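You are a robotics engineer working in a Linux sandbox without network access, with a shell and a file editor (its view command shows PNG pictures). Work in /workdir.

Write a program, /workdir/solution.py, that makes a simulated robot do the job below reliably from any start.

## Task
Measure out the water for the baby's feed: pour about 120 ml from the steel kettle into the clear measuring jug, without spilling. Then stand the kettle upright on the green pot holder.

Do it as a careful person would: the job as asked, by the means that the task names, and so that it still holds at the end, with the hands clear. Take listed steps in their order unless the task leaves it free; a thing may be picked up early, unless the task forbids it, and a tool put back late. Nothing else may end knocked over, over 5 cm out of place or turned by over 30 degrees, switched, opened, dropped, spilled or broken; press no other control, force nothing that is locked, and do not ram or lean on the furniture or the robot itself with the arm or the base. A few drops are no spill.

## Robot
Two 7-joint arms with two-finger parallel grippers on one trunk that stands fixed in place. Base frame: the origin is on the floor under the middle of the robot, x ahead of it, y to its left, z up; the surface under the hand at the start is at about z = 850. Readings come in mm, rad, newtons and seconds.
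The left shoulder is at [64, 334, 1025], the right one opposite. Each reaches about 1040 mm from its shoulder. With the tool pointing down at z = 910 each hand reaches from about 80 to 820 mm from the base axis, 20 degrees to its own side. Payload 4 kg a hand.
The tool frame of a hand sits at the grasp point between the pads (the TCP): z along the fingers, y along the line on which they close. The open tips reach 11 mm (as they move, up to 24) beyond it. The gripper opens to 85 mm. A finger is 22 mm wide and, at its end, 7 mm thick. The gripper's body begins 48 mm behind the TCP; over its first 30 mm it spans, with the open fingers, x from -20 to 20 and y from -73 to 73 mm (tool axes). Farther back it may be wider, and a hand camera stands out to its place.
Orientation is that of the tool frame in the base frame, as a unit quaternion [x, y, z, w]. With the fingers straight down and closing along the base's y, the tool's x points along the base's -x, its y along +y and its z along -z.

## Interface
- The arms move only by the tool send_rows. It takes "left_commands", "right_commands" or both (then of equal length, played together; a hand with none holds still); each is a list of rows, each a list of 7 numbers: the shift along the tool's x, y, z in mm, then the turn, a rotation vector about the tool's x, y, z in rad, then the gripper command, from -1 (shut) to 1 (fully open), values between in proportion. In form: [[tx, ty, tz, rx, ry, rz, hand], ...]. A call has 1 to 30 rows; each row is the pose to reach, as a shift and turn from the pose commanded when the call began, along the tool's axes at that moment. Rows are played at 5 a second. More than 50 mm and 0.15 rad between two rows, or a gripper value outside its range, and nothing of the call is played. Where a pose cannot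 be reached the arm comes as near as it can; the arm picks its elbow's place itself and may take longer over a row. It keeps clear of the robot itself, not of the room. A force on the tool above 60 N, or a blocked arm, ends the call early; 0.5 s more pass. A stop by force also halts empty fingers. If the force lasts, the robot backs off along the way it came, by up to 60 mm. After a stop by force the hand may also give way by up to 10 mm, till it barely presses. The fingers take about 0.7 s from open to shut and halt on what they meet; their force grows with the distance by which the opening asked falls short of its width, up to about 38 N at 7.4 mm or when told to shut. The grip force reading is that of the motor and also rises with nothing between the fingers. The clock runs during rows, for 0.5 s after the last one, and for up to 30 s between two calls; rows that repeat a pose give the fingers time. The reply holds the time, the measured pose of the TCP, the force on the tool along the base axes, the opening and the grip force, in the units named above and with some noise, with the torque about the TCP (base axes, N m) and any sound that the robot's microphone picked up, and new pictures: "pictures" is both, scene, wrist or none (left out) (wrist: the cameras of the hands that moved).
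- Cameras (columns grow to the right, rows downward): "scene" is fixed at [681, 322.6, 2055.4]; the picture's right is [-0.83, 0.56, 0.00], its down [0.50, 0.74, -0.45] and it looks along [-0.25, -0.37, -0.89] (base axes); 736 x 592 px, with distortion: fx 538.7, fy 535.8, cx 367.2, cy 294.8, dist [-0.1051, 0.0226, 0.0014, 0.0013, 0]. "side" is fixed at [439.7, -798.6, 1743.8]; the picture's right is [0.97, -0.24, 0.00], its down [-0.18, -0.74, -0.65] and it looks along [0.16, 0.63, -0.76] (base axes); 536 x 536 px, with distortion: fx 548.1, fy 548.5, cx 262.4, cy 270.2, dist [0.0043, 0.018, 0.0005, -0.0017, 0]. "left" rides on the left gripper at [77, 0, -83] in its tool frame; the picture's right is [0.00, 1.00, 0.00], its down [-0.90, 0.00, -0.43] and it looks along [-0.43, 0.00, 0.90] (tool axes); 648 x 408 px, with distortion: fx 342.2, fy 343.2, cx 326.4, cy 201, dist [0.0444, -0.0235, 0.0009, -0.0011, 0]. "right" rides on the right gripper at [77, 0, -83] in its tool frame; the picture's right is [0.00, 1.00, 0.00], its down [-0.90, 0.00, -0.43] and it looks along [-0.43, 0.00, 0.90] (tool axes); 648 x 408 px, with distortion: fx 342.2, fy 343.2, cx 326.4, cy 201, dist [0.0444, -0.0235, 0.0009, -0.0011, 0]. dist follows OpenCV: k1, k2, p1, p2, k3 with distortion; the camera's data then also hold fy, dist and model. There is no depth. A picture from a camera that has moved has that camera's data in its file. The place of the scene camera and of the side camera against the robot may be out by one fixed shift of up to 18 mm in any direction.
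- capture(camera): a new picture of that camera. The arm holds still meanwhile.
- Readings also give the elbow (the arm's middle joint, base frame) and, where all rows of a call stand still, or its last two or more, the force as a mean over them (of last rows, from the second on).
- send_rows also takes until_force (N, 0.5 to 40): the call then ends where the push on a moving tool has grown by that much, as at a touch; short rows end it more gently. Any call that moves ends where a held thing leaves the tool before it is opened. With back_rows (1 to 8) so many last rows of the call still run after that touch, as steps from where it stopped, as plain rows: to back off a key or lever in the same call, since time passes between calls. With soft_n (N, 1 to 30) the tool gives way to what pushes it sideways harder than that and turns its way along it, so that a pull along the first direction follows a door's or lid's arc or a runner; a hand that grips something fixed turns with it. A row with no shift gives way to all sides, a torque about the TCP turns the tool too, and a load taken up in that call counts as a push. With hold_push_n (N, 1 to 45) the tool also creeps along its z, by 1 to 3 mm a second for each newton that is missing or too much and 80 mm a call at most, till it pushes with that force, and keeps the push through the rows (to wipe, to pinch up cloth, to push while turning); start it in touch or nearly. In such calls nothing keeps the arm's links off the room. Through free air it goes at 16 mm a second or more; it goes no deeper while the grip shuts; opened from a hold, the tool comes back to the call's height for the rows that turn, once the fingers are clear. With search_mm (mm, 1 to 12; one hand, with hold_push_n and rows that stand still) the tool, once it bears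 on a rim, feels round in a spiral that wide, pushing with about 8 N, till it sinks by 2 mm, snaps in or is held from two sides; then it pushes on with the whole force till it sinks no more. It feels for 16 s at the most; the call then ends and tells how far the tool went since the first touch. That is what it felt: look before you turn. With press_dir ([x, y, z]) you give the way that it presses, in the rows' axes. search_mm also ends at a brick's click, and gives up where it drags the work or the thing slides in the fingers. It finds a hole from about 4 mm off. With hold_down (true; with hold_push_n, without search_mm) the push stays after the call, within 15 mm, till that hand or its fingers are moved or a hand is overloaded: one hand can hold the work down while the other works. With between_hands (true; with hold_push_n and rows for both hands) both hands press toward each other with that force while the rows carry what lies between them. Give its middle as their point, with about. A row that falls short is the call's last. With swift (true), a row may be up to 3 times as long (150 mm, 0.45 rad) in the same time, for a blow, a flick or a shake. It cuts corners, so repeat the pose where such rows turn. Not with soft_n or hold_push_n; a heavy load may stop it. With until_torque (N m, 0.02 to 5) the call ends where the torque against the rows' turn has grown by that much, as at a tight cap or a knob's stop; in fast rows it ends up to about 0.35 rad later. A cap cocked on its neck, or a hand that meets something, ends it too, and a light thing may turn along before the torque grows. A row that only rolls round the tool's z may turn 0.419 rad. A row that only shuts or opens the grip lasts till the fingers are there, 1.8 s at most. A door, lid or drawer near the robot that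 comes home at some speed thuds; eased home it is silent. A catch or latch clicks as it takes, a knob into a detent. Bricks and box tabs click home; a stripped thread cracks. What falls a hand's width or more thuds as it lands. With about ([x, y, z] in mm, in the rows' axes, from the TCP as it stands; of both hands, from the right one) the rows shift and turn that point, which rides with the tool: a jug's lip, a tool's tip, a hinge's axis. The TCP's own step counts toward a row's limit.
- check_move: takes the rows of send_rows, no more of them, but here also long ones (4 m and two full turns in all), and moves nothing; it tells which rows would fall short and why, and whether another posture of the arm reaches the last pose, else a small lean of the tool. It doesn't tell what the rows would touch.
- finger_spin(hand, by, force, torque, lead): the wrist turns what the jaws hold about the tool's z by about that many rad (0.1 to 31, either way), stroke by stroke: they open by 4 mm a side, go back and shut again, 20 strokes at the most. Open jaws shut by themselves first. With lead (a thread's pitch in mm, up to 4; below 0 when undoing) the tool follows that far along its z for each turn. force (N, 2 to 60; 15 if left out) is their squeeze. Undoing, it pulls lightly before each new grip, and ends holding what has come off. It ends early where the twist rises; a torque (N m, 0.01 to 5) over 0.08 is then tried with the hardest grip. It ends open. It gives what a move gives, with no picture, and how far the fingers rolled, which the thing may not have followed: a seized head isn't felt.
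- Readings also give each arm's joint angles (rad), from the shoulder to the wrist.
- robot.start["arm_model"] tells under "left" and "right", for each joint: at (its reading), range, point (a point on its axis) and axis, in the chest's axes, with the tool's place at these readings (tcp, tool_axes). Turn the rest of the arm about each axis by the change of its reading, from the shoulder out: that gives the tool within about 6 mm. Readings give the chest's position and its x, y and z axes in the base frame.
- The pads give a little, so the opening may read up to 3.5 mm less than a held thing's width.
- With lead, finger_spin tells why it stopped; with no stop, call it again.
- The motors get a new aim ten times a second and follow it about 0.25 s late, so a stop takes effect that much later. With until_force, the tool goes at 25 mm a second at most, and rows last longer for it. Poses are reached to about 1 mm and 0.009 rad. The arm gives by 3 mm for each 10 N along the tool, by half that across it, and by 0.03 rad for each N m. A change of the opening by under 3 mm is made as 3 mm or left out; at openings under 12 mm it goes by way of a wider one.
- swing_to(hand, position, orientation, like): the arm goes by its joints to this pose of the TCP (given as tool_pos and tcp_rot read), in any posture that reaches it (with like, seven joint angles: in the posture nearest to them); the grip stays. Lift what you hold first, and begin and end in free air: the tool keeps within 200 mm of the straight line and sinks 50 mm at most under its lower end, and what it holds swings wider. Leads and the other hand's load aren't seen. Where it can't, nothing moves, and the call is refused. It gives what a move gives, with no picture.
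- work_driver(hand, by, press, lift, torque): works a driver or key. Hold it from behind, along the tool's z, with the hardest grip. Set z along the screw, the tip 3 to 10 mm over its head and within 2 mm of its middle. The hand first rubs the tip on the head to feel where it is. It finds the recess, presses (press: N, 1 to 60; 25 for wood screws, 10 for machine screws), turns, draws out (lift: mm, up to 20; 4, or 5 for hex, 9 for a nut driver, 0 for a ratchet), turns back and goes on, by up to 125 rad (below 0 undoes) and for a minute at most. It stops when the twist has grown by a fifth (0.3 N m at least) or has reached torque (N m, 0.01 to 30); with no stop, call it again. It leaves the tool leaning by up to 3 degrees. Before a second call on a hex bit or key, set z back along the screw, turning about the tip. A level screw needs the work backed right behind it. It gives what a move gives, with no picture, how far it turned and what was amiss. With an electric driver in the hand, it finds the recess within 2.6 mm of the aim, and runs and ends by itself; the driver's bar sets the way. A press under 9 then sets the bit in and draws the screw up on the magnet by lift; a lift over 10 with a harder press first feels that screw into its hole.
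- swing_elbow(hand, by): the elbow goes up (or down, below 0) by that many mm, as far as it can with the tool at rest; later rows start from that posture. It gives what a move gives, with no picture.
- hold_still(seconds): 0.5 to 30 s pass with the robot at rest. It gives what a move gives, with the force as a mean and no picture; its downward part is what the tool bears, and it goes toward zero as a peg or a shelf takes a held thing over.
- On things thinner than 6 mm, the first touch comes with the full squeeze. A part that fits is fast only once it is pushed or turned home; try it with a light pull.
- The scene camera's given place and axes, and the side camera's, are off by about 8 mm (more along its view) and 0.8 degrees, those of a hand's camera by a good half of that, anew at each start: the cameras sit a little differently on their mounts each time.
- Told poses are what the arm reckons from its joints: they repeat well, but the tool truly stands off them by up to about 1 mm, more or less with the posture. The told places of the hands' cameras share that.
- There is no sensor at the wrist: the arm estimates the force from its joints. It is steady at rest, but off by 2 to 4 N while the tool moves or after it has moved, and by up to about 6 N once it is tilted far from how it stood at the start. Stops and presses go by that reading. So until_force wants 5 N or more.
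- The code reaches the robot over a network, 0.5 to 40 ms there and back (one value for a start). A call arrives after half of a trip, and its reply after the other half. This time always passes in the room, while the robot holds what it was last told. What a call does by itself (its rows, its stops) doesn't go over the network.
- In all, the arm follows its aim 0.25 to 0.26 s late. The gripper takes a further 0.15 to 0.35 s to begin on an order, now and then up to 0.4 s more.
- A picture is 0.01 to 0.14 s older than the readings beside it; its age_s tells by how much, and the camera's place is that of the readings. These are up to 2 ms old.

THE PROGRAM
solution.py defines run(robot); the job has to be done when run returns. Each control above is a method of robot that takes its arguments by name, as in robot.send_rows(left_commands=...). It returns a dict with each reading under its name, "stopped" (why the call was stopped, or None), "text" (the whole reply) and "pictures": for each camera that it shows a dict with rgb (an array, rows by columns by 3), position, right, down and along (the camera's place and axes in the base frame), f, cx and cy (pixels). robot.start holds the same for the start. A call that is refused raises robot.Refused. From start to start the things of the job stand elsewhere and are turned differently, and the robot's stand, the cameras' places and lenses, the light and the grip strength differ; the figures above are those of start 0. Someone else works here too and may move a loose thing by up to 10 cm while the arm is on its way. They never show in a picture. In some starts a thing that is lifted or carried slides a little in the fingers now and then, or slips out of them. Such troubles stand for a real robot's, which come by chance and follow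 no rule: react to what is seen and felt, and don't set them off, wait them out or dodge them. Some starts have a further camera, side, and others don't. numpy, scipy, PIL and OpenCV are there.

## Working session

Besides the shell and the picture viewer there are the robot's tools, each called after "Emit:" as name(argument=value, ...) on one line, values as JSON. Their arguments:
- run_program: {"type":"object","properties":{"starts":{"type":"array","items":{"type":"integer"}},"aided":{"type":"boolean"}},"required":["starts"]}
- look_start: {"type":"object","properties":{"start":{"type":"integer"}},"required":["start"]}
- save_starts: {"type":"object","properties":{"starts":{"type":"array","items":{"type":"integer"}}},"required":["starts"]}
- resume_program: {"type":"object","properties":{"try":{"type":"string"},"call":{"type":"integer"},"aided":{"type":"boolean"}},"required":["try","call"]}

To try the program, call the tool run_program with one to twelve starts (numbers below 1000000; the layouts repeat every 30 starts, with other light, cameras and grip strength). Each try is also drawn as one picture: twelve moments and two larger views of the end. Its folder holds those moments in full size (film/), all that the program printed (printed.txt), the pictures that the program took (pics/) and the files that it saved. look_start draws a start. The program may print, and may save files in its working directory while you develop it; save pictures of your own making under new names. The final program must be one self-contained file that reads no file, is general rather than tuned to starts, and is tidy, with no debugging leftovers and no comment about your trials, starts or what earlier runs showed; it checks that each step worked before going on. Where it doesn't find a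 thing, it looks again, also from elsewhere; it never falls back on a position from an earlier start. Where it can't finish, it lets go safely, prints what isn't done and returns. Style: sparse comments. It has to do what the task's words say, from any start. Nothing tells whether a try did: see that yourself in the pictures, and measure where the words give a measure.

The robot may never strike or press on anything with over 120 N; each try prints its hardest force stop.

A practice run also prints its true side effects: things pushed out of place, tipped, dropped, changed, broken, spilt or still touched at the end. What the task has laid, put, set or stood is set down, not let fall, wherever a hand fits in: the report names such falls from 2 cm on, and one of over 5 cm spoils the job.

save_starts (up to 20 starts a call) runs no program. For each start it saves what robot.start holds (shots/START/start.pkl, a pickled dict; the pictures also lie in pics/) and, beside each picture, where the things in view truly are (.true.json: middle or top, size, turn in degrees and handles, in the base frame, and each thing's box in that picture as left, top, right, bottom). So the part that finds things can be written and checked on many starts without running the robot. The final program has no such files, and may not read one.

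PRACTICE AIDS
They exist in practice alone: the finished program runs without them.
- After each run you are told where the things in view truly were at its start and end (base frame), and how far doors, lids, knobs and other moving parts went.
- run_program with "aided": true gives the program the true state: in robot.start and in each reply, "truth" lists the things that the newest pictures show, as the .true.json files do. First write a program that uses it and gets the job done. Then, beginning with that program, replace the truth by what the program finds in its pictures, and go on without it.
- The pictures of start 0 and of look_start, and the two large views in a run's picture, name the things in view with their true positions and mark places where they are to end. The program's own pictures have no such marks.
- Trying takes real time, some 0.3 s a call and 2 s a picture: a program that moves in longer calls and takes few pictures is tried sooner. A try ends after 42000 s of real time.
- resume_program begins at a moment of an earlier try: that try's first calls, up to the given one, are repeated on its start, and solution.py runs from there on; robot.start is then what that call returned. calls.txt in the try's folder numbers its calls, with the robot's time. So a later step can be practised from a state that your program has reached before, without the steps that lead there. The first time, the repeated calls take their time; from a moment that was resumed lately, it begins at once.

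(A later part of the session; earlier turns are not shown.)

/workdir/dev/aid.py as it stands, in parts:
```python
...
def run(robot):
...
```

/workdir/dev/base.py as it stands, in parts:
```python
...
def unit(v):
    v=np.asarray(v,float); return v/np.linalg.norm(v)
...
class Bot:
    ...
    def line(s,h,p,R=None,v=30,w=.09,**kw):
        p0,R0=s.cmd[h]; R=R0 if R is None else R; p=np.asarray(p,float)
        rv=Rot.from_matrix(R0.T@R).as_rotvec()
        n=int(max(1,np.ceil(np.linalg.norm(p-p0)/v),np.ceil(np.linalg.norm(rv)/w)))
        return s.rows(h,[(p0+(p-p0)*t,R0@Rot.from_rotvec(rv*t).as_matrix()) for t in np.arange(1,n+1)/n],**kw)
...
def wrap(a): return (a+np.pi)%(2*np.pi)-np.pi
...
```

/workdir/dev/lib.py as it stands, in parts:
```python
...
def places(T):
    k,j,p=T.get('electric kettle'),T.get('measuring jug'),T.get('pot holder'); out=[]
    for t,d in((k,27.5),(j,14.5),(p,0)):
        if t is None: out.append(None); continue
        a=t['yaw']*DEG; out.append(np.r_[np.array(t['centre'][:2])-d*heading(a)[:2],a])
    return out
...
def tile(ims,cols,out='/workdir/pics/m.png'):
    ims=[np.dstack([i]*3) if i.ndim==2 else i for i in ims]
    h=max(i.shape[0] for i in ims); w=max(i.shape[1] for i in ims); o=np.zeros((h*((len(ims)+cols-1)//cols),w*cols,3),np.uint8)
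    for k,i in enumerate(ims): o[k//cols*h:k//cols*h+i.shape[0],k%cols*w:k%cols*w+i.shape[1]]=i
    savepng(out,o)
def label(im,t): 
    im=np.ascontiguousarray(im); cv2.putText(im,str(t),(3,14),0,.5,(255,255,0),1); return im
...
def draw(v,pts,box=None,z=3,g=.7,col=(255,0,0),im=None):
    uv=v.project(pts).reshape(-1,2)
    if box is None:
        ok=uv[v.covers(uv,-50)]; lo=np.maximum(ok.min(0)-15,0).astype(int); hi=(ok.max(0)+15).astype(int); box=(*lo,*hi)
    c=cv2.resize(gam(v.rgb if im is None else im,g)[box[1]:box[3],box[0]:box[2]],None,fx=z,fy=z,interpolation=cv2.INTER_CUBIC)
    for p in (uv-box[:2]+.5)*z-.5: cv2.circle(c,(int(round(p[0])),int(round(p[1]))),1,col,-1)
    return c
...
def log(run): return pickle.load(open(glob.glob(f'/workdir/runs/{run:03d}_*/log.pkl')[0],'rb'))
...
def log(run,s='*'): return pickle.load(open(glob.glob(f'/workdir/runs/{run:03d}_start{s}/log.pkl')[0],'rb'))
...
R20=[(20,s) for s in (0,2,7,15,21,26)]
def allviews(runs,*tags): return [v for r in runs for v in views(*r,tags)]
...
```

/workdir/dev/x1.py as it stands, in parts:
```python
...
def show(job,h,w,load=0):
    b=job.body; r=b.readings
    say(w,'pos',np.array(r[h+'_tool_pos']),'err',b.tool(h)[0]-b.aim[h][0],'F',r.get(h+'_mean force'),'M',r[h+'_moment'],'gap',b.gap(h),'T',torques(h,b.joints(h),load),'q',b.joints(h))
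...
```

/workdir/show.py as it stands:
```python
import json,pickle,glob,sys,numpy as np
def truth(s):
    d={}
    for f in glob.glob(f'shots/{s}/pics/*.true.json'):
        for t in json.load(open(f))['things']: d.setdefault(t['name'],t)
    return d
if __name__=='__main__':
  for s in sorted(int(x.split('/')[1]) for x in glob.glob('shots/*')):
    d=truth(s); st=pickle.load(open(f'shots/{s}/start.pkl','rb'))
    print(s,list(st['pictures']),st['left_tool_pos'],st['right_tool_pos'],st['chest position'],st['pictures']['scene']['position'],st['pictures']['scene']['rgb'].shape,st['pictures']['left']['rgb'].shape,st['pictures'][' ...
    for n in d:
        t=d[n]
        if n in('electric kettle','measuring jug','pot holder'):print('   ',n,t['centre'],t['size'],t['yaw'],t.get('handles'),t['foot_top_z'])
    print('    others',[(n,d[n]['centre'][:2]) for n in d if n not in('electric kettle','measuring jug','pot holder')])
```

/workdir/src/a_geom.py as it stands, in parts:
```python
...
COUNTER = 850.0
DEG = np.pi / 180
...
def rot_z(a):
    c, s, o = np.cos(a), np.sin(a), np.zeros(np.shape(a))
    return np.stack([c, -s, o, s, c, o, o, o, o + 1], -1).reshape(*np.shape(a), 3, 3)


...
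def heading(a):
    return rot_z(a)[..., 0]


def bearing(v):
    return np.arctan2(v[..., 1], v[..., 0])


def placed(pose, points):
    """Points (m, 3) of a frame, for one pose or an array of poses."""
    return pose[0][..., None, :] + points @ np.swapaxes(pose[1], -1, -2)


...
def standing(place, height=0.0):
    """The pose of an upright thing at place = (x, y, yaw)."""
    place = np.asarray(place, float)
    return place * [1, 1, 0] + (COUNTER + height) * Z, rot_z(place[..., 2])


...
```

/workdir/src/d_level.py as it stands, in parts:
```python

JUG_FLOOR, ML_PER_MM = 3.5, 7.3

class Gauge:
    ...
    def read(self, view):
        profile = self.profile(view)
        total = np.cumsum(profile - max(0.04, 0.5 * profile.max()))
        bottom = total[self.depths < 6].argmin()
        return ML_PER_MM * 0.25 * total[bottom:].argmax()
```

View /workdir/pics/m.png

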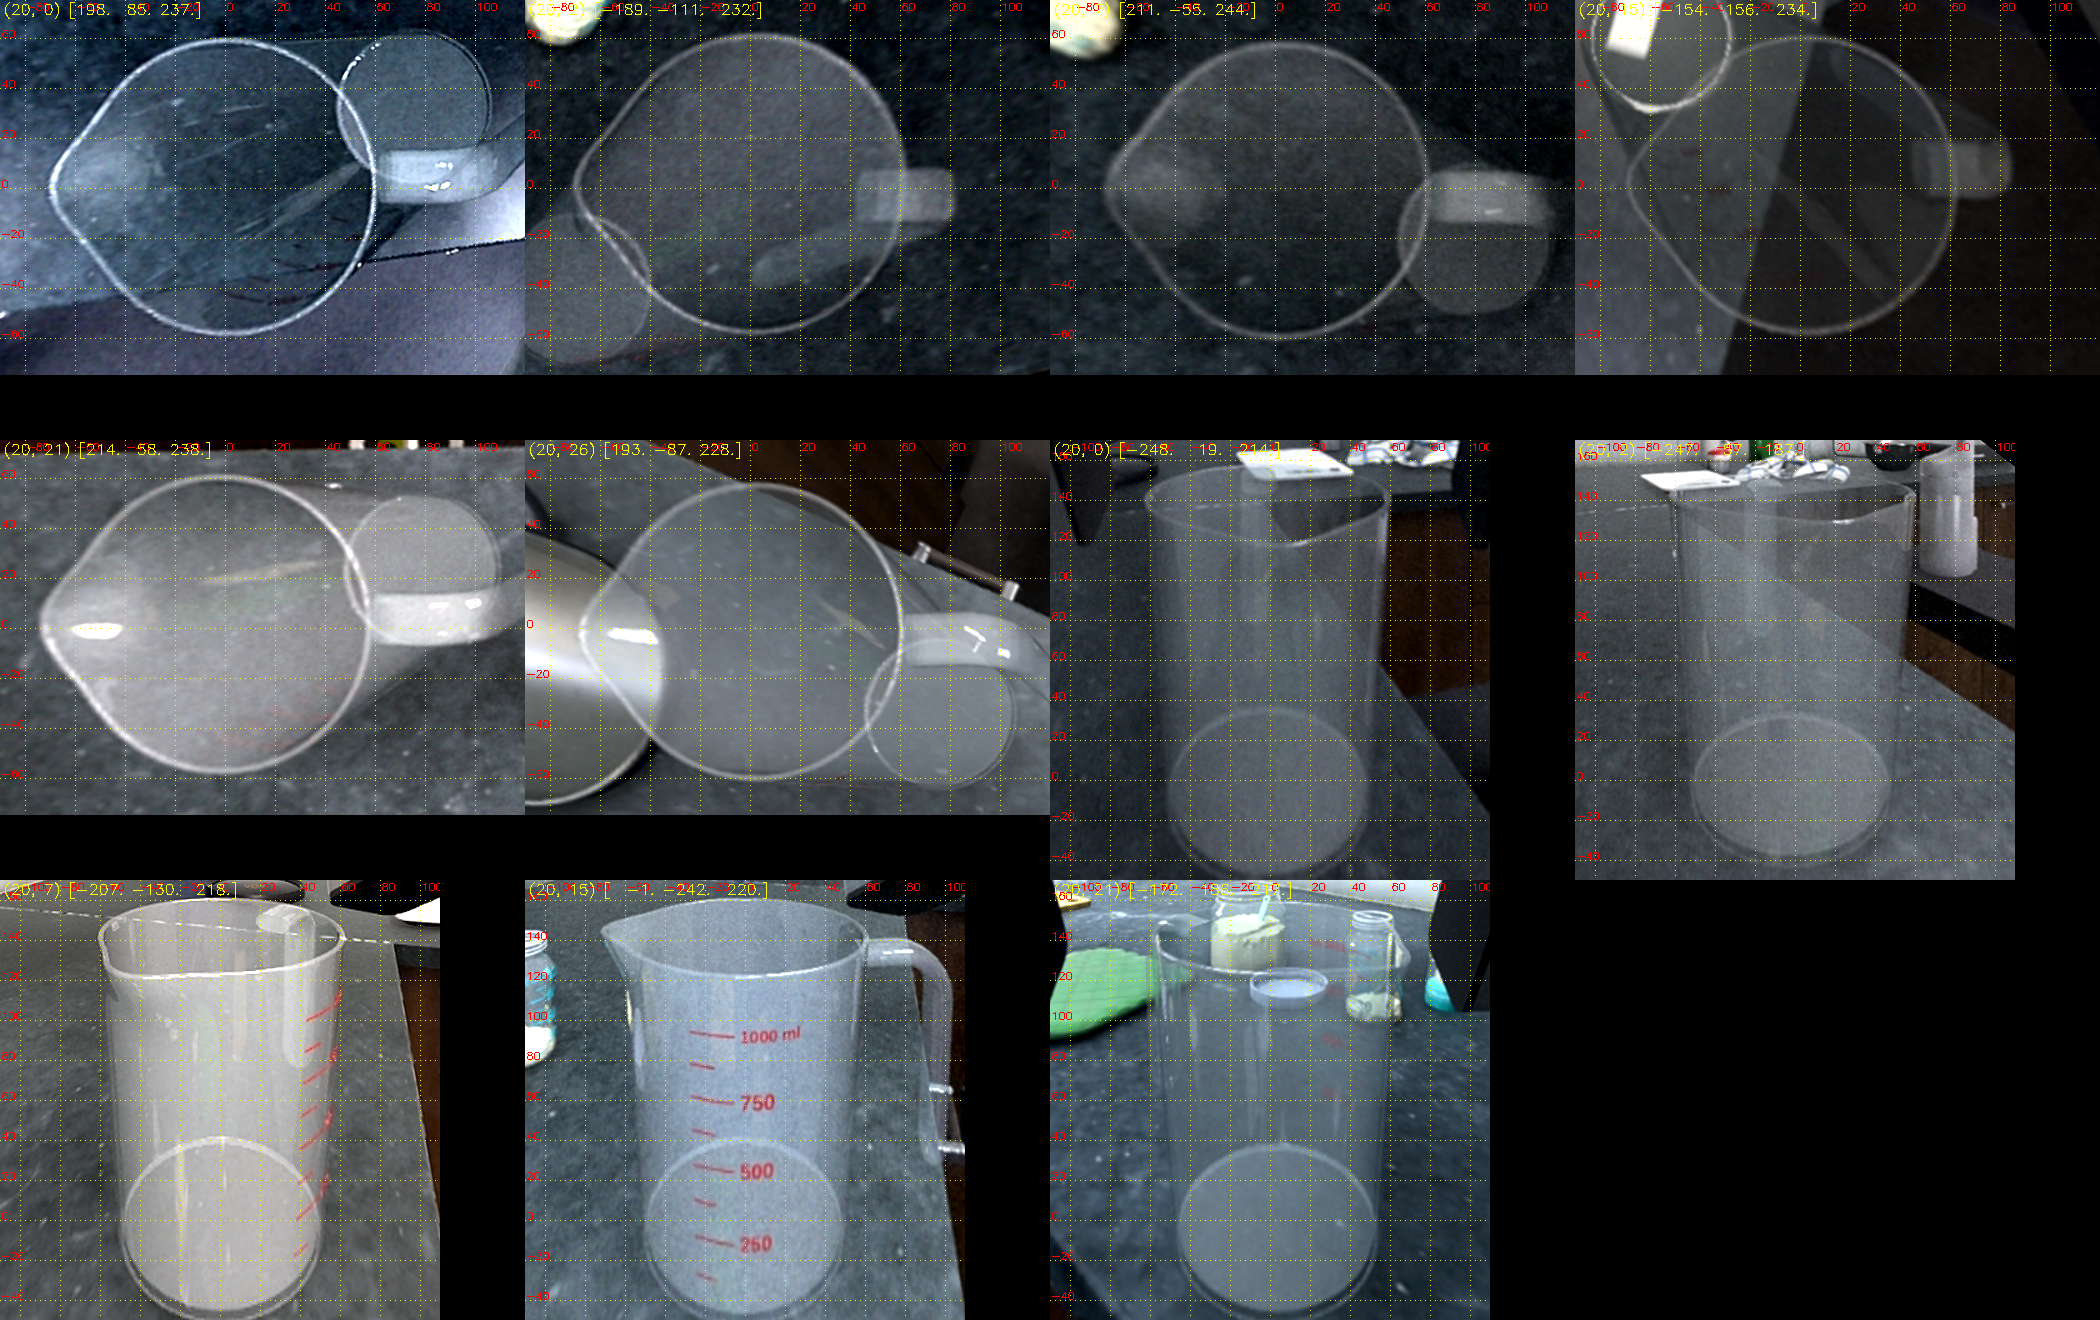

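```bash
cd /workdir; export OMP_NUM_THREADS=1; cp src/b_view.py /tmp/b_old.py; cat > src/b_view.py <<'E'


# ---------------------------------------------------------------- pictures

class View:
    """A picture, the pose of its camera, and the filtered images that the searches use."""

    def __init__(self, picture, correction=(0, 0, 0)):
        self.rgb = np.asarray(picture["rgb"])
        self.axes = np.column_stack([picture[k] for k in ("right", "down", "along")]).astype(float)
        self.eye = np.asarray(picture["position"], float) + self.axes @ correction
        self.focal = float(picture["f"]), float(picture.get("fy", picture["f"]))
        self.centre = float(picture["cx"]), float(picture["cy"])
        self.dist = [float(k) for k in picture.get("dist", np.zeros(5))]
        self.light = np.log(self.rgb.mean(2, dtype=np.float32) + 12)
        red, green, blue = np.moveaxis(np.log(self.rgb + np.float32(12)), 2, 0)
        self.green = np.clip(green - np.maximum(red, blue), 0.05, 0.25)
        self.blurred = {}

    def project(self, points):
        x, y, z = (self.axes.T @ (points - self.eye).reshape(-1, 3).T).astype(np.float32)
        x, y = x / np.maximum(z, 1), y / np.maximum(z, 1)
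        r2 = np.minimum(x * x + y * y, 2.2)
        k1, k2, p1, p2, k3 = self.dist
        stretch = 1 + r2 * (k1 + r2 * (k2 + r2 * k3)) + 2 * (p2 * x + p1 * y)
        u = (x * stretch + p2 * r2) * self.focal[0] + self.centre[0]
        v = (y * stretch + p1 * r2) * self.focal[1] + self.centre[1]
        return np.stack([np.where(r2 < 2.19, u, -1000), v], -1).reshape(*np.shape(points)[:-1], 2)

    def covers(self, pixels, margin=2):
        u, v, (height, width) = pixels[..., 0], pixels[..., 1], self.light.shape
        return (np.minimum(u, v) >= margin) & (u < width - 1 - margin) & (v < height - 1 - margin)

    def sample(self, image, pixels):
        flat = pixels.reshape(-1, 2).astype(np.float32)
        grid = np.pad(flat, ((0, -len(flat) % 512), (0, 0))).reshape(-1, 512, 2)
        values = cv2.remap(image, grid, None, cv2.INTER_LINEAR, borderMode=cv2.BORDER_REPLICATE)
        return values.reshape(-1, *image.shape[2:])[:len(flat)].reshape(pixels.shape[:-1] + image.shape[2:])

    def contrast(self, strokes, blur, strong=0.3, image="light"):
        """Step and ridge across strokes (..., m, 3) and whether they are in view, each as a mean along the stroke.

        The step is positive where the stroke's left side, as seen by the camera, is the lighter one.
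        """
        if (image, blur) not in self.blurred:
            self.blurred[image, blur] = cv2.GaussianBlur(getattr(self, image), (0, 0), blur)
        pixels = self.project(strokes)
        aside = unit(pixels[..., -1:, ::-1] - pixels[..., :1, ::-1]) * np.float32([1, -1]) * float(0.6 + 1.2 * blur)
        left, middle, right = self.sample(self.blurred[image, blur], np.stack([pixels + aside, pixels, pixels - aside]))
        step, ridge = left - right, middle - (left + right) / 2 - np.abs(left - right) / 4
        seen = self.covers(pixels)
        mean = np.full(seen.shape[-1], 1 / seen.shape[-1], np.float32)
        return (np.tanh(step / strong) * seen) @ mean, (np.tanh(2 * ridge / strong) * seen) @ mean, seen @ mean


def spaced(pieces, m=3):
    return ((np.arange(pieces * m) + 0.5) / (pieces * m)).reshape(pieces, m, 1)


def polyline(corners, pieces=1, m=3):
    corners = np.array(corners, float)
    return np.concatenate([a + spaced(pieces, m) * (b - a) for a, b in zip(corners, corners[1:])])


def arc(radius, height, first, last, pieces, spout=0.0):
    angle = first + spaced(pieces) * (last - first)
    return (radius + spout * np.exp(-((angle - 180) / 19) ** 2)) * heading(angle[..., 0] * DEG) + height * Z


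def climb(score, guess, steps, rounds=6):
    """Pattern search for the best score, which is computed for many guesses at once."""
    moves = np.array(list(product((0, -1, 1), repeat=len(guess)))) * steps
    for _ in range(rounds):
        for _ in range(4):
            scores = score(guess + moves)
            guess = guess + moves[scores.argmax()]
            if not scores.argmax():
                break
        moves = moves / 2
    return guess, scores.max()


def plane(xs, ys, height=0.0):
    return np.stack(np.broadcast_arrays(xs[:, None], ys[None, :], COUNTER + height), -1)
E
cat > src/c_find.py <<'E'


def calibrate(picture, tool):
    """The hand camera's true offset, along its own axes, from where the open fingers show."""
    view = View(picture)
    finger = np.concatenate([polyline(corners, pieces, 5) for corners, pieces in (
        ([(11, 44.5, 8.7), (11, 44.5, -26.5)], 3), ([(11, 49.5, -26.5), (11, 49.5, -3)], 2),
        ([(11, 49.5, -3), (11, 49.5, 8.7), (11, 42.6, 8.7), (-10.5, 42.6, 8.7), (-10.5, 42.6, -13)], 1),
        ([(11, 44.5, -26.5), (11, 49.5, -26.5)], 1))])
    strokes = placed(tool, np.concatenate([finger, (finger * [1, -1, 1])[:, ::-1]]))
    always_light = np.arange(20) % 10 < 5

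    def score(offsets, blur=0.8):
        step = view.contrast(strokes - (offsets @ view.axes.T)[:, None, None], blur)[0]
        return np.where(always_light, step, np.abs(step)).mean(-1)

    offsets = np.array(list(product(np.arange(-14.0, 15), np.arange(-14.0, 15), np.arange(-20.0, 21, 2))))
    best = offsets[np.argsort(-score(offsets, 1.5))[:8]]
    offset, match = max((climb(score, o, np.array([0.5, 0.5, 1]), 4) for o in best), key=lambda fit: fit[1])
    return offset if match > 0.45 else np.zeros(3)


# ---------------------------------------------------------------- finding the things

class Outline:
    """How a thing shows, in its own frame: z up from the middle of its foot, x towards its handle.

    Each line is (strokes, weight of a step, weight of a ridge, the side from which it can be seen).
    The flanks are those of a cone through two circles (radius, height).
    """

    def __init__(self, lines, cone, strong, image="light", grain=0.0):
        self.strokes = np.concatenate([line[0] for line in lines])
        self.step, self.ridge, side = (np.concatenate([[line[i]] * len(line[0]) for line in lines]) for i in (1, 2, 3))
        self.middles = self.strokes.mean(1)
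        self.normals = np.where((side == "wall")[:, None], unit(self.middles * [1, 1, 0]) + 0.15 * Z, Z)
        self.cone, self.strong, self.image, self.grain = cone, strong, image, grain

    def flanks(self, eye):
        (r0, z0), (r1, z1) = self.cone
        radius = r0 + (r1 - r0) * (eye[:, 2] - z0) / (z1 - z0)
        half = np.arccos(np.clip(radius / np.linalg.norm(eye[:, :2], axis=1), -1, 1))
        out = heading(bearing(eye)[:, None] + half[:, None] * [1, -1])[:, :, None, None]
        t = np.stack([spaced(3), spaced(3)[:, ::-1]])
        return ((r0 + t * (r1 - r0)) * out + (z0 + t * (z1 - z0)) * Z).reshape(len(eye), 6, 3, 3)

    def match(self, view, poses, blur):
        """How well the picture agrees with the thing at each of these poses, at most 1."""
        eye = ((view.eye - poses[0])[:, None] @ poses[1])[:, 0]
        facing = np.clip(8 * (unit(eye[:, None] - self.middles) * self.normals).sum(-1), 0, 1)
        strokes = placed(poses, self.strokes.reshape(-1, 3)).reshape(len(eye), -1, 3, 3)
        step, ridge, seen = view.contrast(strokes, blur, self.strong, self.image)
        weights = self.step + self.ridge
        total = (facing * (self.step * step + self.ridge * ridge)).sum(1)
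        possible = (facing * weights * (0.4 + 0.6 * seen)).sum(1)
        if self.cone:
            strokes = placed(poses, self.flanks(eye).reshape(len(eye), -1, 3)).reshape(len(eye), -1, 3, 3)
            step, _, seen = view.contrast(strokes, blur, self.strong, self.image)
            total += np.maximum(step, -0.5 * step).sum(1)
            possible += (0.4 + 0.6 * seen).sum(1)
        return total / np.maximum(possible, 0.4 * weights.sum())


JUG_FLOOR = 3.5
OUTLINES = {
    "kettle": Outline([
        (arc(47, 185, 29, 331, 12), 0, 1.5, "top"),
        (polyline([(41.5, -22.5, 185), (37.5, -8, 185), (37.5, 8, 185), (41.5, 22.5, 185)]), 0, 1.5, "top"),
        (polyline([(-53, 22, 178), (-78, 0, 178), (-53, -22, 178)]), 0, 1, "top"),
        (polyline([(-13, 20, 185), (-13, -20, 185), (-31, -20, 185), (-31, 20, 185), (-13, 20, 185)]), 0.5, 0, "top"),
        (arc(82, 11, 18, 342, 12), 1, 0, "wall"),
        (arc(57.5, 163, 335, 205, 4), 1, 0, "wall"), (arc(57.5, 163, 155, 25, 4), 1, 0, "wall"),
        (polyline([(76, -24, 14), (52, -24, 163)], 3), 1, 0, "wall"),
        (polyline([(52, 24, 163), (76, 24, 14)], 3), 1, 0, "wall")], ((79.5, 15), (57.5, 160)), 0.3),
    "jug": Outline([
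        (arc(59, 145, 0, 140, 6), 0, 1, "top"), (arc(59, 145, 220, 360, 6), 0, 1, "top"),
        (arc(59, 145, 140, 220, 6, 12), 0, 1, "top"), (arc(46.5, JUG_FLOOR, 0, 360, 14), 0.5, 0.5, "top"),
        (polyline([(62, -10, 136), (90, -10, 134)]), 1, 0, "top"),
        (polyline([(90, 10, 134), (62, 10, 136)]), 1, 0, "top")], ((50, 10), (59, 135)), 0.08),
    "holder": Outline([
        (polyline([(-70, -91, 8), (70, -91, 8)], 4) @ rot_z(turn).T, 1, 0, "top")
        for turn in np.arange(4) * np.pi / 2], None, 0.08, "green", 14)}


def peaks(points, scores, apart, count):
    found = []
    for point in points[np.argsort(-scores)[:40 * count]]:
        if all(np.linalg.norm(point - other) > apart for other in found):
            found.append(point)
    return found[:count]


def find(view, name, around, radius):
    """The best place (x, y, yaw) for the thing within this radius, and its match."""
    outline = OUTLINES[name]
    pixel = np.linalg.norm(view.eye - standing(around, 100)[0]) / view.focal[0]
    step = max(2.4 * pixel, outline.grain, 2.5)
    blur = round(0.62 * step / pixel, 1)

    def score(places, blur=blur):
        return np.concatenate([outline.match(view, standing(places[i:i + 1500]), blur)
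                               for i in range(0, len(places), 1500)])

    span = np.arange(-radius, radius + 1, step)
    offsets = plane(span, span).reshape(-1, 3) * [1, 1, 0]
    places = around + offsets[np.linalg.norm(offsets, axis=1) <= radius]
    places = places[view.covers(view.project(standing(places, 100)[0]), -80 / pixel)]
    if not len(places):
        return np.asarray(around, float), 0.0
    scores = np.max([score(places + turn * Z) for turn in ((0, 0.5, 1) if outline.grain else (0,))], 0)
    fits, steps = [], np.array([step / 2, step / 2, 0.06])
    for place in peaks(places, scores, 2.5 * step, 8):
        turned = place + np.arange(0, 2 * np.pi, 0.13)[:, None] * Z
        place = climb(score, turned[score(turned).argmax()], steps, 2)[0]
        fits.append(climb(lambda p: score(p, 0.9), place, steps / 2, 4))
    return max(fits, key=lambda fit: fit[1])
E
sed -i 's/^JUG_FLOOR, ML_PER_MM = 3.5, 7.3/ML_PER_MM = 7.3/' src/d_level.py
cat >> dev/lib.py <<'E'
NAMES=('kettle','jug','holder')
def overlay(v,name,pose,z=2,size=None):
    o=OUTLINES[name]; eye=((v.eye-pose[0])@pose[1])[None]
    f=(unit(eye-o.middles)*o.normals).sum(-1)>0.05
    S=o.strokes[f].reshape(-1,3)
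    if o.cone: S=np.r_[S,o.flanks(eye).reshape(-1,3)]
    P=placed(pose,S); uv=v.project(P); ok=uv[v.covers(uv,0)]
    if not len(ok): return np.zeros((50,50,3),np.uint8)
    lo=np.maximum(ok.min(0)-15,0).astype(int); hi=(ok.max(0)+15).astype(int)
    if size: z=size/max(hi-lo)
    return draw(v,P,(*lo,*hi),z)
def perr(name,p,t):
    d=p-t; d[2]=(wrap(4*d[2])/4 if name=='holder' else wrap(d[2]))/DEG; return d.round(1)
E
cat > /tmp/a.py <<'E'
exec(open('/workdir/dev/lib.py').read())
ims=[]; rng=np.random.default_rng(0)
for tag,name in (('kettle','kettle'),('hover','kettle'),('pre','kettle'),('left','kettle'),('jug','jug'),('watch','jug'),('holder','holder'),('above','holder')):
  for v in allviews(R20,tag):
    if v.cam=='scene': continue
    t=places(v.T)[NAMES.index(name)]; t0=time.time()
    if tag=='left' and v.T['electric kettle']['centre'][2]>952: continue
    g=t+rng.normal(0,1,3)*((30,30,1) if tag!='pre' else (4,4,.05))
    p,m=find(v,name,g,130 if tag!='pre' else 15)
    print(tag,v.run,perr(name,p,t),'%.2f'%m,'%.1fs'%(time.time()-t0))
    if len(ims)<60: ims.append(label(overlay(v,name,standing(p),size=300),f'{tag} {v.run[1]} {m:.2f}'))
tile(ims[:35],7)
E
python /tmp/a.py
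```

```text
kettle (20, 0) [0.2 0.2 0.6] 0.61 0.2s
kettle (20, 2) [0.9 2.1 1.2] 0.60 0.2s
kettle (20, 7) [ 1.9 -1.3 -1.4] 0.60 0.2s
kettle (20, 15) [-0.9  1.5 -0.3] 0.51 0.2s
kettle (20, 21) [ 0.2  4.  -0.1] 0.62 0.2s
kettle (20, 26) [1.7 0.4 1.3] 0.44 0.2s
hover (20, 0) [-0.1 -0.8 -0.1] 0.79 0.2s
hover (20, 0) [-1.5  1.8  1.3] 0.34 0.2s
hover (20, 2) [-1.3 -1.4 -0.4] 0.25 0.2s
hover (20, 2) [ 0.5  0.  -0.2] 0.30 0.2s
hover (20, 7) [   2.2   -5.8 -101.6] 0.27 0.2s
hover (20, 7) [2.9 0.4 2.1] 0.26 0.2s
hover (20, 7) [ 0.9  2.6 -0.6] 0.30 0.2s
hover (20, 15) [-1.7 40.4 55.5] 0.10 0.2s
hover (20, 21) [-2.3  2.2  0.4] 0.57 0.2s
hover (20, 21) [-3.4 -3.3 -0.4] 0.35 0.2s
hover (20, 26) [-0.1  2.8  0.5] 0.37 0.2s
pre (20, 0) [-1.7  0.1 -0.5] 0.31 0.1s
pre (20, 0) [2.9 6.5 7. ] 0.19 0.1s
pre (20, 2) [ -1.7 -12.9 -13.1] 0.14 0.1s
pre (20, 2) [-1.1 -0.1  7.1] 0.21 0.1s
pre (20, 7) [ 1.3 -2.4  0.5] 0.29 0.1s
pre (20, 7) [ 9.4 18.1 53.1] 0.17 0.1s
pre (20, 7) [ 3.1 -3.5  3.7] 0.13 0.1s
pre (20, 15) [-4.7  0.   3.3] 0.13 0.1s
pre (20, 21) [-3.5  1.4 -0. ] 0.18 0.1s
pre (20, 21) [ -1.8 -11.1  -9.4] 0.21 0.1s
pre (20, 26) [ 0.2 -1.4  6.5] 0.18 0.1s
left (20, 0) [-0.7 -1.  -0. ] 0.74 0.2s
left (20, 2) [ 3.   3.  -0.4] 0.27 0.2s
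left (20, 7) [ 2.3 -5.4 -7.5] 0.26 0.2s
left (20, 7) [-42.1  -2.9  54.2] 0.11 0.2s
left (20, 21) [-2.8 -0.6  0.9] 0.57 0.2s
jug (20, 0) [ 0.1 -1.2  1.2] 0.67 0.1s
jug (20, 2) [ 0.8 -2.5  0.7] 0.61 0.2s
jug (20, 7) [ -1.8  -1.9 -26.6] 0.37 0.2s
jug (20, 15) [-2.8 -0.3  0.3] 0.57 0.1s
jug (20, 21) [-1.8 -1.5  0.2] 0.63 0.1s
jug (20, 26) [  0.5   2.3 172. ] 0.42 0.2s
watch (20, 0) [ 1.3 -0.2  1.9] 0.41 0.2s
watch (20, 2) [   0.7   -3.  -131.8] 0.30 0.2s
watch (20, 7) [ 0.5 -3.9 -0.7] 0.70 0.2s
watch (20, 15) [-1.4 -2.3 -2.1] 0.58 0.2s
watch (20, 21) [  2.8  -1.7 -12.4] 0.40 0.2s
holder (20, 0) [-1.1 10.7  0.8] 0.88 0.1s
holder (20, 2) [12.8 -7.  -0.7] 0.74 0.0s
holder (20, 7) [ 7.3  8.8 -0.6] 0.70 0.1s
holder (20, 15) [ 4.8 -9.9 -0.6] 0.83 0.0s
holder (20, 21) [9.5 1.  0.2] 0.70 0.0s
holder (20, 26) [10.2  5.1  0.2] 0.83 0.0s
above (20, 0) [-3.  16.4  0.5] 0.90 0.0s
above (20, 2) [  6.5 -12.7  -1.5] 0.82 0.1s
above (20, 15) [ 7.6 -4.1 -1.4] 0.89 0.0s
above (20, 21) [ 8.9 -5.7  0.7] 0.89 0.1s
```

View /workdir/pics/m.png

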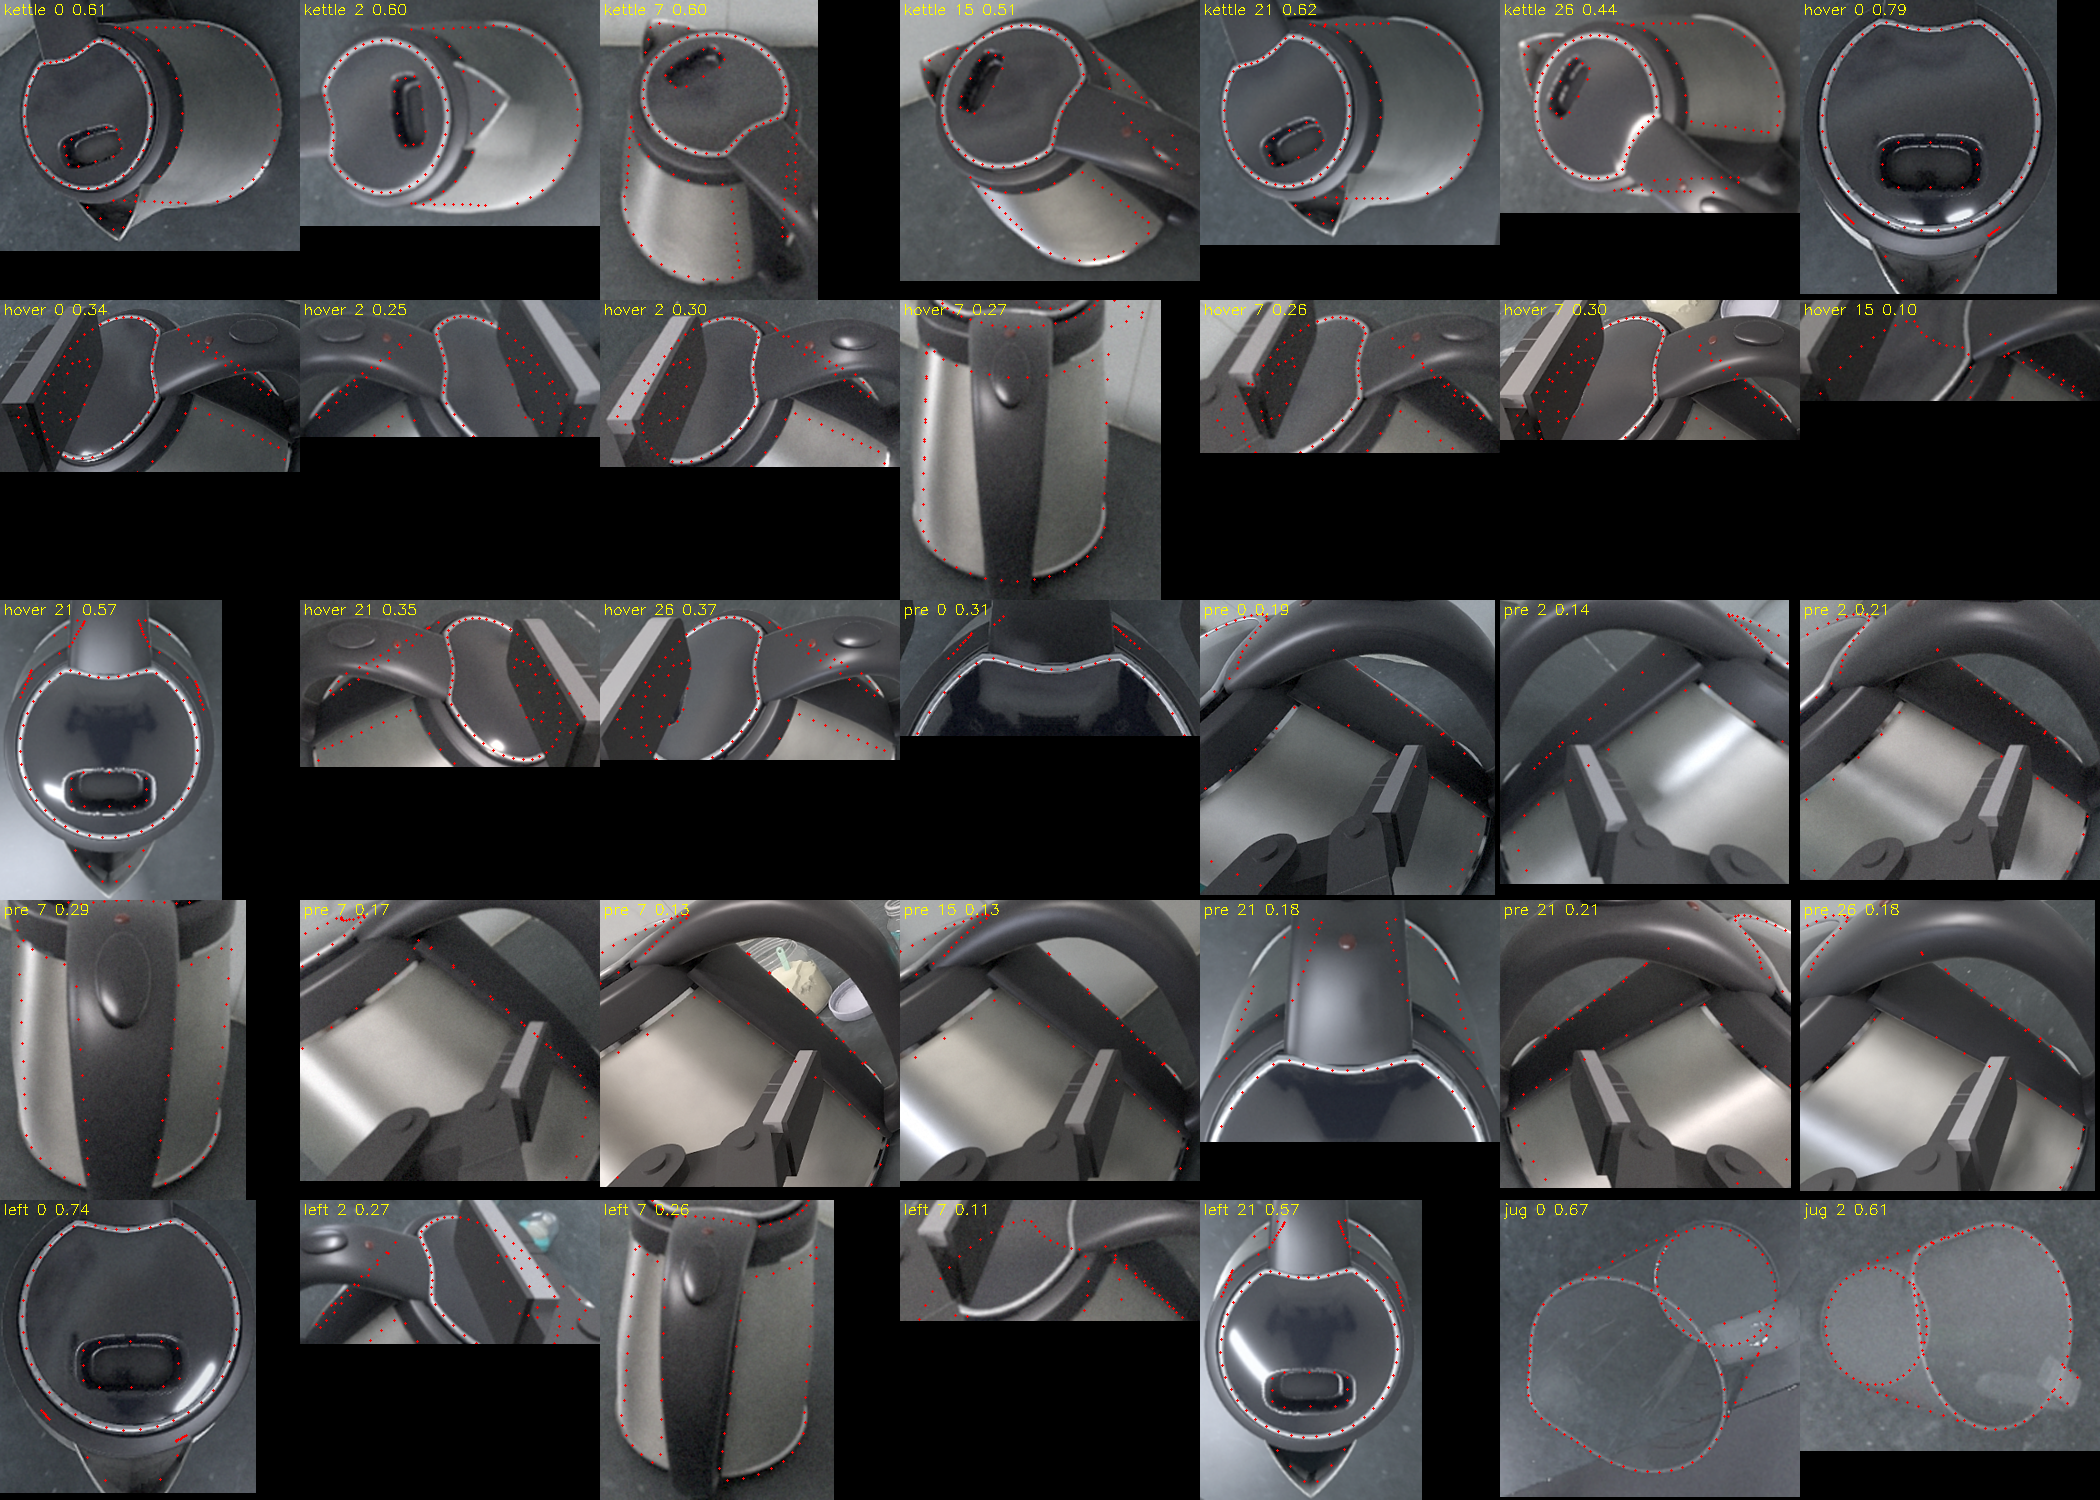

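```bash
cd /workdir; export OMP_NUM_THREADS=1; cat > /tmp/a.py <<'E'
exec(open('/workdir/dev/lib.py').read())
def K(p):
    return Outline([
        (arc(p['rr'], p['rz'], 29, 331, 12), 0, 1.5, "top"),
        (polyline([(p['nu'], -22.5, p['nz']), (p['nm'], -8, p['nz']), (p['nm'], 8, p['nz']), (p['nu'], 22.5, p['nz'])]), 0, 1.5, "top"),
        (polyline([(p['su'], p['sv'], p['sz']), (p['lu'], 0, p['lz']), (p['su'], -p['sv'], p['sz'])]), 0, 1, "top"),
        (polyline([(p['a'], p['w'], 185), (p['a'], -p['w'], 185), (p['b'], -p['w'], 185), (p['b'], p['w'], 185), (p['a'], p['w'], 185)]), 0.5, 0, "top"),
        (arc(p['fr'], p['fz'], 18, 342, 12), 1, 0, "wall"),
        (arc(p['cr'], p['cz'], 335, 205, 4), 1, 0, "wall"), (arc(p['cr'], p['cz'], 155, 25, 4), 1, 0, "wall"),
        (polyline([(p['u0'], -p['v0'], 14), (p['u1'], -p['v1'], 163)], 3), 1, 0, "wall"),
        (polyline([(p['u1'], p['v1'], 163), (p['u0'], p['v0'], 14)], 3), 1, 0, "wall")], ((p['r0'], 15), (p['r1'], 160)), 0.3)
pk=dict(rr=47,rz=185,nu=41.5,nm=37.5,nz=185,su=-53,sv=22,sz=178,lu=-78,lz=178,a=-13,b=-31,w=20,fr=82,fz=11,cr=57.5,cz=163,u0=76,v0=24,u1=52,v1=24,r0=79.5,r1=57.5)
def J(p):
    return Outline([
        (arc(p['rr'], p['rz'], 0, 140, 6), 0, 1, "top"), (arc(p['rr'], p['rz'], 220, 360, 6), 0, 1, "top"),
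        (arc(p['rr'], p['rz'], 140, 220, 6, p['sp']), 0, 1, "top"), (arc(p['fr'], p['fz'], 0, 360, 14), 0.5, 0, "top"),(arc(p['gr'], p['gz'], 0, 360, 14), 0, 0.5, "top"),
        (polyline([(62, -p['hw'], p['hz']), (90, -p['hw'], p['hz2'])]), 1, 0, "top"),
        (polyline([(90, p['hw'], p['hz2']), (62, p['hw'], p['hz'])]), 1, 0, "top")], ((p['r0'], 10), (p['r1'], 135)), 0.08)
pj=dict(rr=59,rz=145,sp=12,fr=46.5,fz=3.5,gr=46.5,gz=3.5,hw=10,hz=136,hz2=134,r0=50,r1=59)
for B,p,name,tags in ((K,pk,'kettle',('kettle','hover','pre','left','end','jug')),(J,pj,'jug',('jug','watch'))):
    V=[v for v in allviews(R20+[(15,9),(16,9)],*tags) if v.cam!='scene' and (name=='jug' or 'electric kettle' in v.now)]
    T=[]
    for v in V:
        t=places(v.T)[NAMES.index(name)]; h=12 if name=='kettle' and v.T['electric kettle']['centre'][2]>952 else 0
        T.append((t,h))
    fits=[np.r_[t,h] for t,h in T]
    def sc(o,v,q,b): return o.match(v,(standing(q[:,:3])[0]+q[:,3:]*Z,rot_z(q[:,2])),b)
    for it in range(7):
        o=B(p); b=2 if it<2 else 1.3 if it<4 else .9
        for i,v in enumerate(V):
            t=np.r_[T[i][0],T[i][1]]
            fits[i]=climb(lambda q: sc(o,v,q,b)-.003*(((q-t)/[2,2,.015,2])**2).sum(1),fits[i],np.array([1,1,.01,1]),3)[0]
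        tot=lambda p: (lambda o:np.mean([sc(o,v,f[None],b)[0] for v,f in zip(V,fits)]))(B(p))
        for k in p:
            c=[(tot({**p,k:p[k]+d}),p[k]+d) for d in ((-3,-2,-1,0,1,2,3) if it<4 else (-1,-.5,0,.5,1))]; p[k]=max(c)[1]
        print(it,round(tot(p),3),p)
    print(np.mean([f-np.r_[t,h] for f,(t,h) in zip(fits,T)],0),np.std([f-np.r_[t,h] for f,(t,h) in zip(fits,T)],0))
E
time python /tmp/a.py
```

```text
0 0.409 {'rr': 47, 'rz': 185, 'nu': 41.5, 'nm': 37.5, 'nz': 185, 'su': -56, 'sv': 25, 'sz': 177, 'lu': -81, 'lz': 177, 'a': -13, 'b': -32, 'w': 21, 'fr': 84, 'fz': 12, 'cr': 57.5, 'cz': 163, 'u0': 79, 'v0': 22, 'u1': 55, 'v1': 23, 'r0': 82.5, 'r1': 59.5}
1 0.434 {'rr': 47, 'rz': 185, 'nu': 41.5, 'nm': 37.5, 'nz': 185, 'su': -59, 'sv': 28, 'sz': 176, 'lu': -82, 'lz': 177, 'a': -13, 'b': -32, 'w': 21, 'fr': 85, 'fz': 13, 'cr': 57.5, 'cz': 163, 'u0': 82, 'v0': 20, 'u1': 58, 'v1': 22, 'r0': 82.5, 'r1': 59.5}
2 0.449 {'rr': 47, 'rz': 185, 'nu': 41.5, 'nm': 37.5, 'nz': 185, 'su': -58, 'sv': 28, 'sz': 177, 'lu': -82, 'lz': 177, 'a': -13, 'b': -32, 'w': 21, 'fr': 85, 'fz': 13, 'cr': 57.5, 'cz': 163, 'u0': 83, 'v0': 20, 'u1': 60, 'v1': 21, 'r0': 83.5, 'r1': 59.5}
3 0.455 {'rr': 47, 'rz': 185, 'nu': 41.5, 'nm': 37.5, 'nz': 185, 'su': -58, 'sv': 28, 'sz': 177, 'lu': -82, 'lz': 177, 'a': -13, 'b': -32, 'w': 21, 'fr': 85, 'fz': 13, 'cr': 57.5, 'cz': 163, 'u0': 84, 'v0': 19, 'u1': 60, 'v1': 21, 'r0': 83.5, 'r1': 59.5}
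4 0.441 {'rr': 47, 'rz': 185, 'nu': 41.5, 'nm': 37.5, 'nz': 185, 'su': -57.5, 'sv': 28, 'sz': 178, 'lu': -82, 'lz': 177.5, 'a': -12.5, 'b': -32, 'w': 20.5, 'fr': 85.5, 'fz': 13, 'cr': 58.0, 'cz': 163.5, 'u0': 84, 'v0': 19, 'u1': 60.5, 'v1': 21, 'r0': 84.5, 'r1': 60.0}
5 0.444 {'rr': 47, 'rz': 185, 'nu': 41.5, 'nm': 37.5, 'nz': 185, 'su': -57.0, 'sv': 28, 'sz': 178, 'lu': -82, 'lz': 177.5, 'a': -12.5, 'b': -32.5, 'w': 20.5, 'fr': 85.5, 'fz': 12.5, 'cr': 58.0, 'cz': 163.5, 'u0': 84.5, 'v0': 18.5, 'u1': 60.5, 'v1': 21, 'r0': 84.0, 'r1': 60.0}
6 0.445 {'rr': 47, 'rz': 185, 'nu': 41.5, 'nm': 37.5, 'nz': 185, 'su': -57.0, 'sv': 28, 'sz': 178, 'lu': -82, 'lz': 177.5, 'a': -12.5, 'b': -32.5, 'w': 20.5, 'fr': 85.5, 'fz': 12.0, 'cr': 58.5, 'cz': 163.5, 'u0': 84.5, 'v0': 18.5, 'u1': 61.0, 'v1': 21, 'r0': 84.0, 'r1': 60.0}
[ 0.47 -0.11  0.    0.19] [1.89 2.17 0.01 2.14]
0 0.633 {'rr': 59, 'rz': 145, 'sp': 11, 'fr': 48.5, 'fz': 5.5, 'gr': 44.5, 'gz': 4.5, 'hw': 12, 'hz': 137, 'hz2': 135, 'r0': 47, 'r1': 58}
1 0.641 {'rr': 59, 'rz': 145, 'sp': 11, 'fr': 48.5, 'fz': 6.5, 'gr': 44.5, 'gz': 4.5, 'hw': 12, 'hz': 137, 'hz2': 135, 'r0': 46, 'r1': 58}
2 0.676 {'rr': 59, 'rz': 145, 'sp': 11, 'fr': 48.5, 'fz': 5.5, 'gr': 45.5, 'gz': 4.5, 'hw': 12, 'hz': 137, 'hz2': 135, 'r0': 46, 'r1': 57}
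3 0.681 {'rr': 59, 'rz': 145, 'sp': 11, 'fr': 48.5, 'fz': 5.5, 'gr': 45.5, 'gz': 4.5, 'hw': 12, 'hz': 137, 'hz2': 135, 'r0': 46, 'r1': 57}
4 0.68 {'rr': 59, 'rz': 145, 'sp': 11.5, 'fr': 48.5, 'fz': 5.5, 'gr': 45.5, 'gz': 4.5, 'hw': 12, 'hz': 137, 'hz2': 135, 'r0': 46.5, 'r1': 57}
5 0.682 {'rr': 59, 'rz': 145, 'sp': 11.5, 'fr': 48.5, 'fz': 5.5, 'gr': 45.5, 'gz': 4.5, 'hw': 12, 'hz': 137, 'hz2': 135, 'r0': 46.5, 'r1': 57}
6 0.682 {'rr': 59, 'rz': 145, 'sp': 11.5, 'fr': 48.5, 'fz': 5.5, 'gr': 45.5, 'gz': 4.5, 'hw': 12, 'hz': 137, 'hz2': 135, 'r0': 46.5, 'r1': 57}
[-0.1  -0.81 -0.   -0.96] [1.28 1.36 0.01 1.51]
real	0m19.276s
user	0m18.992s
sys	0m0.280s
```

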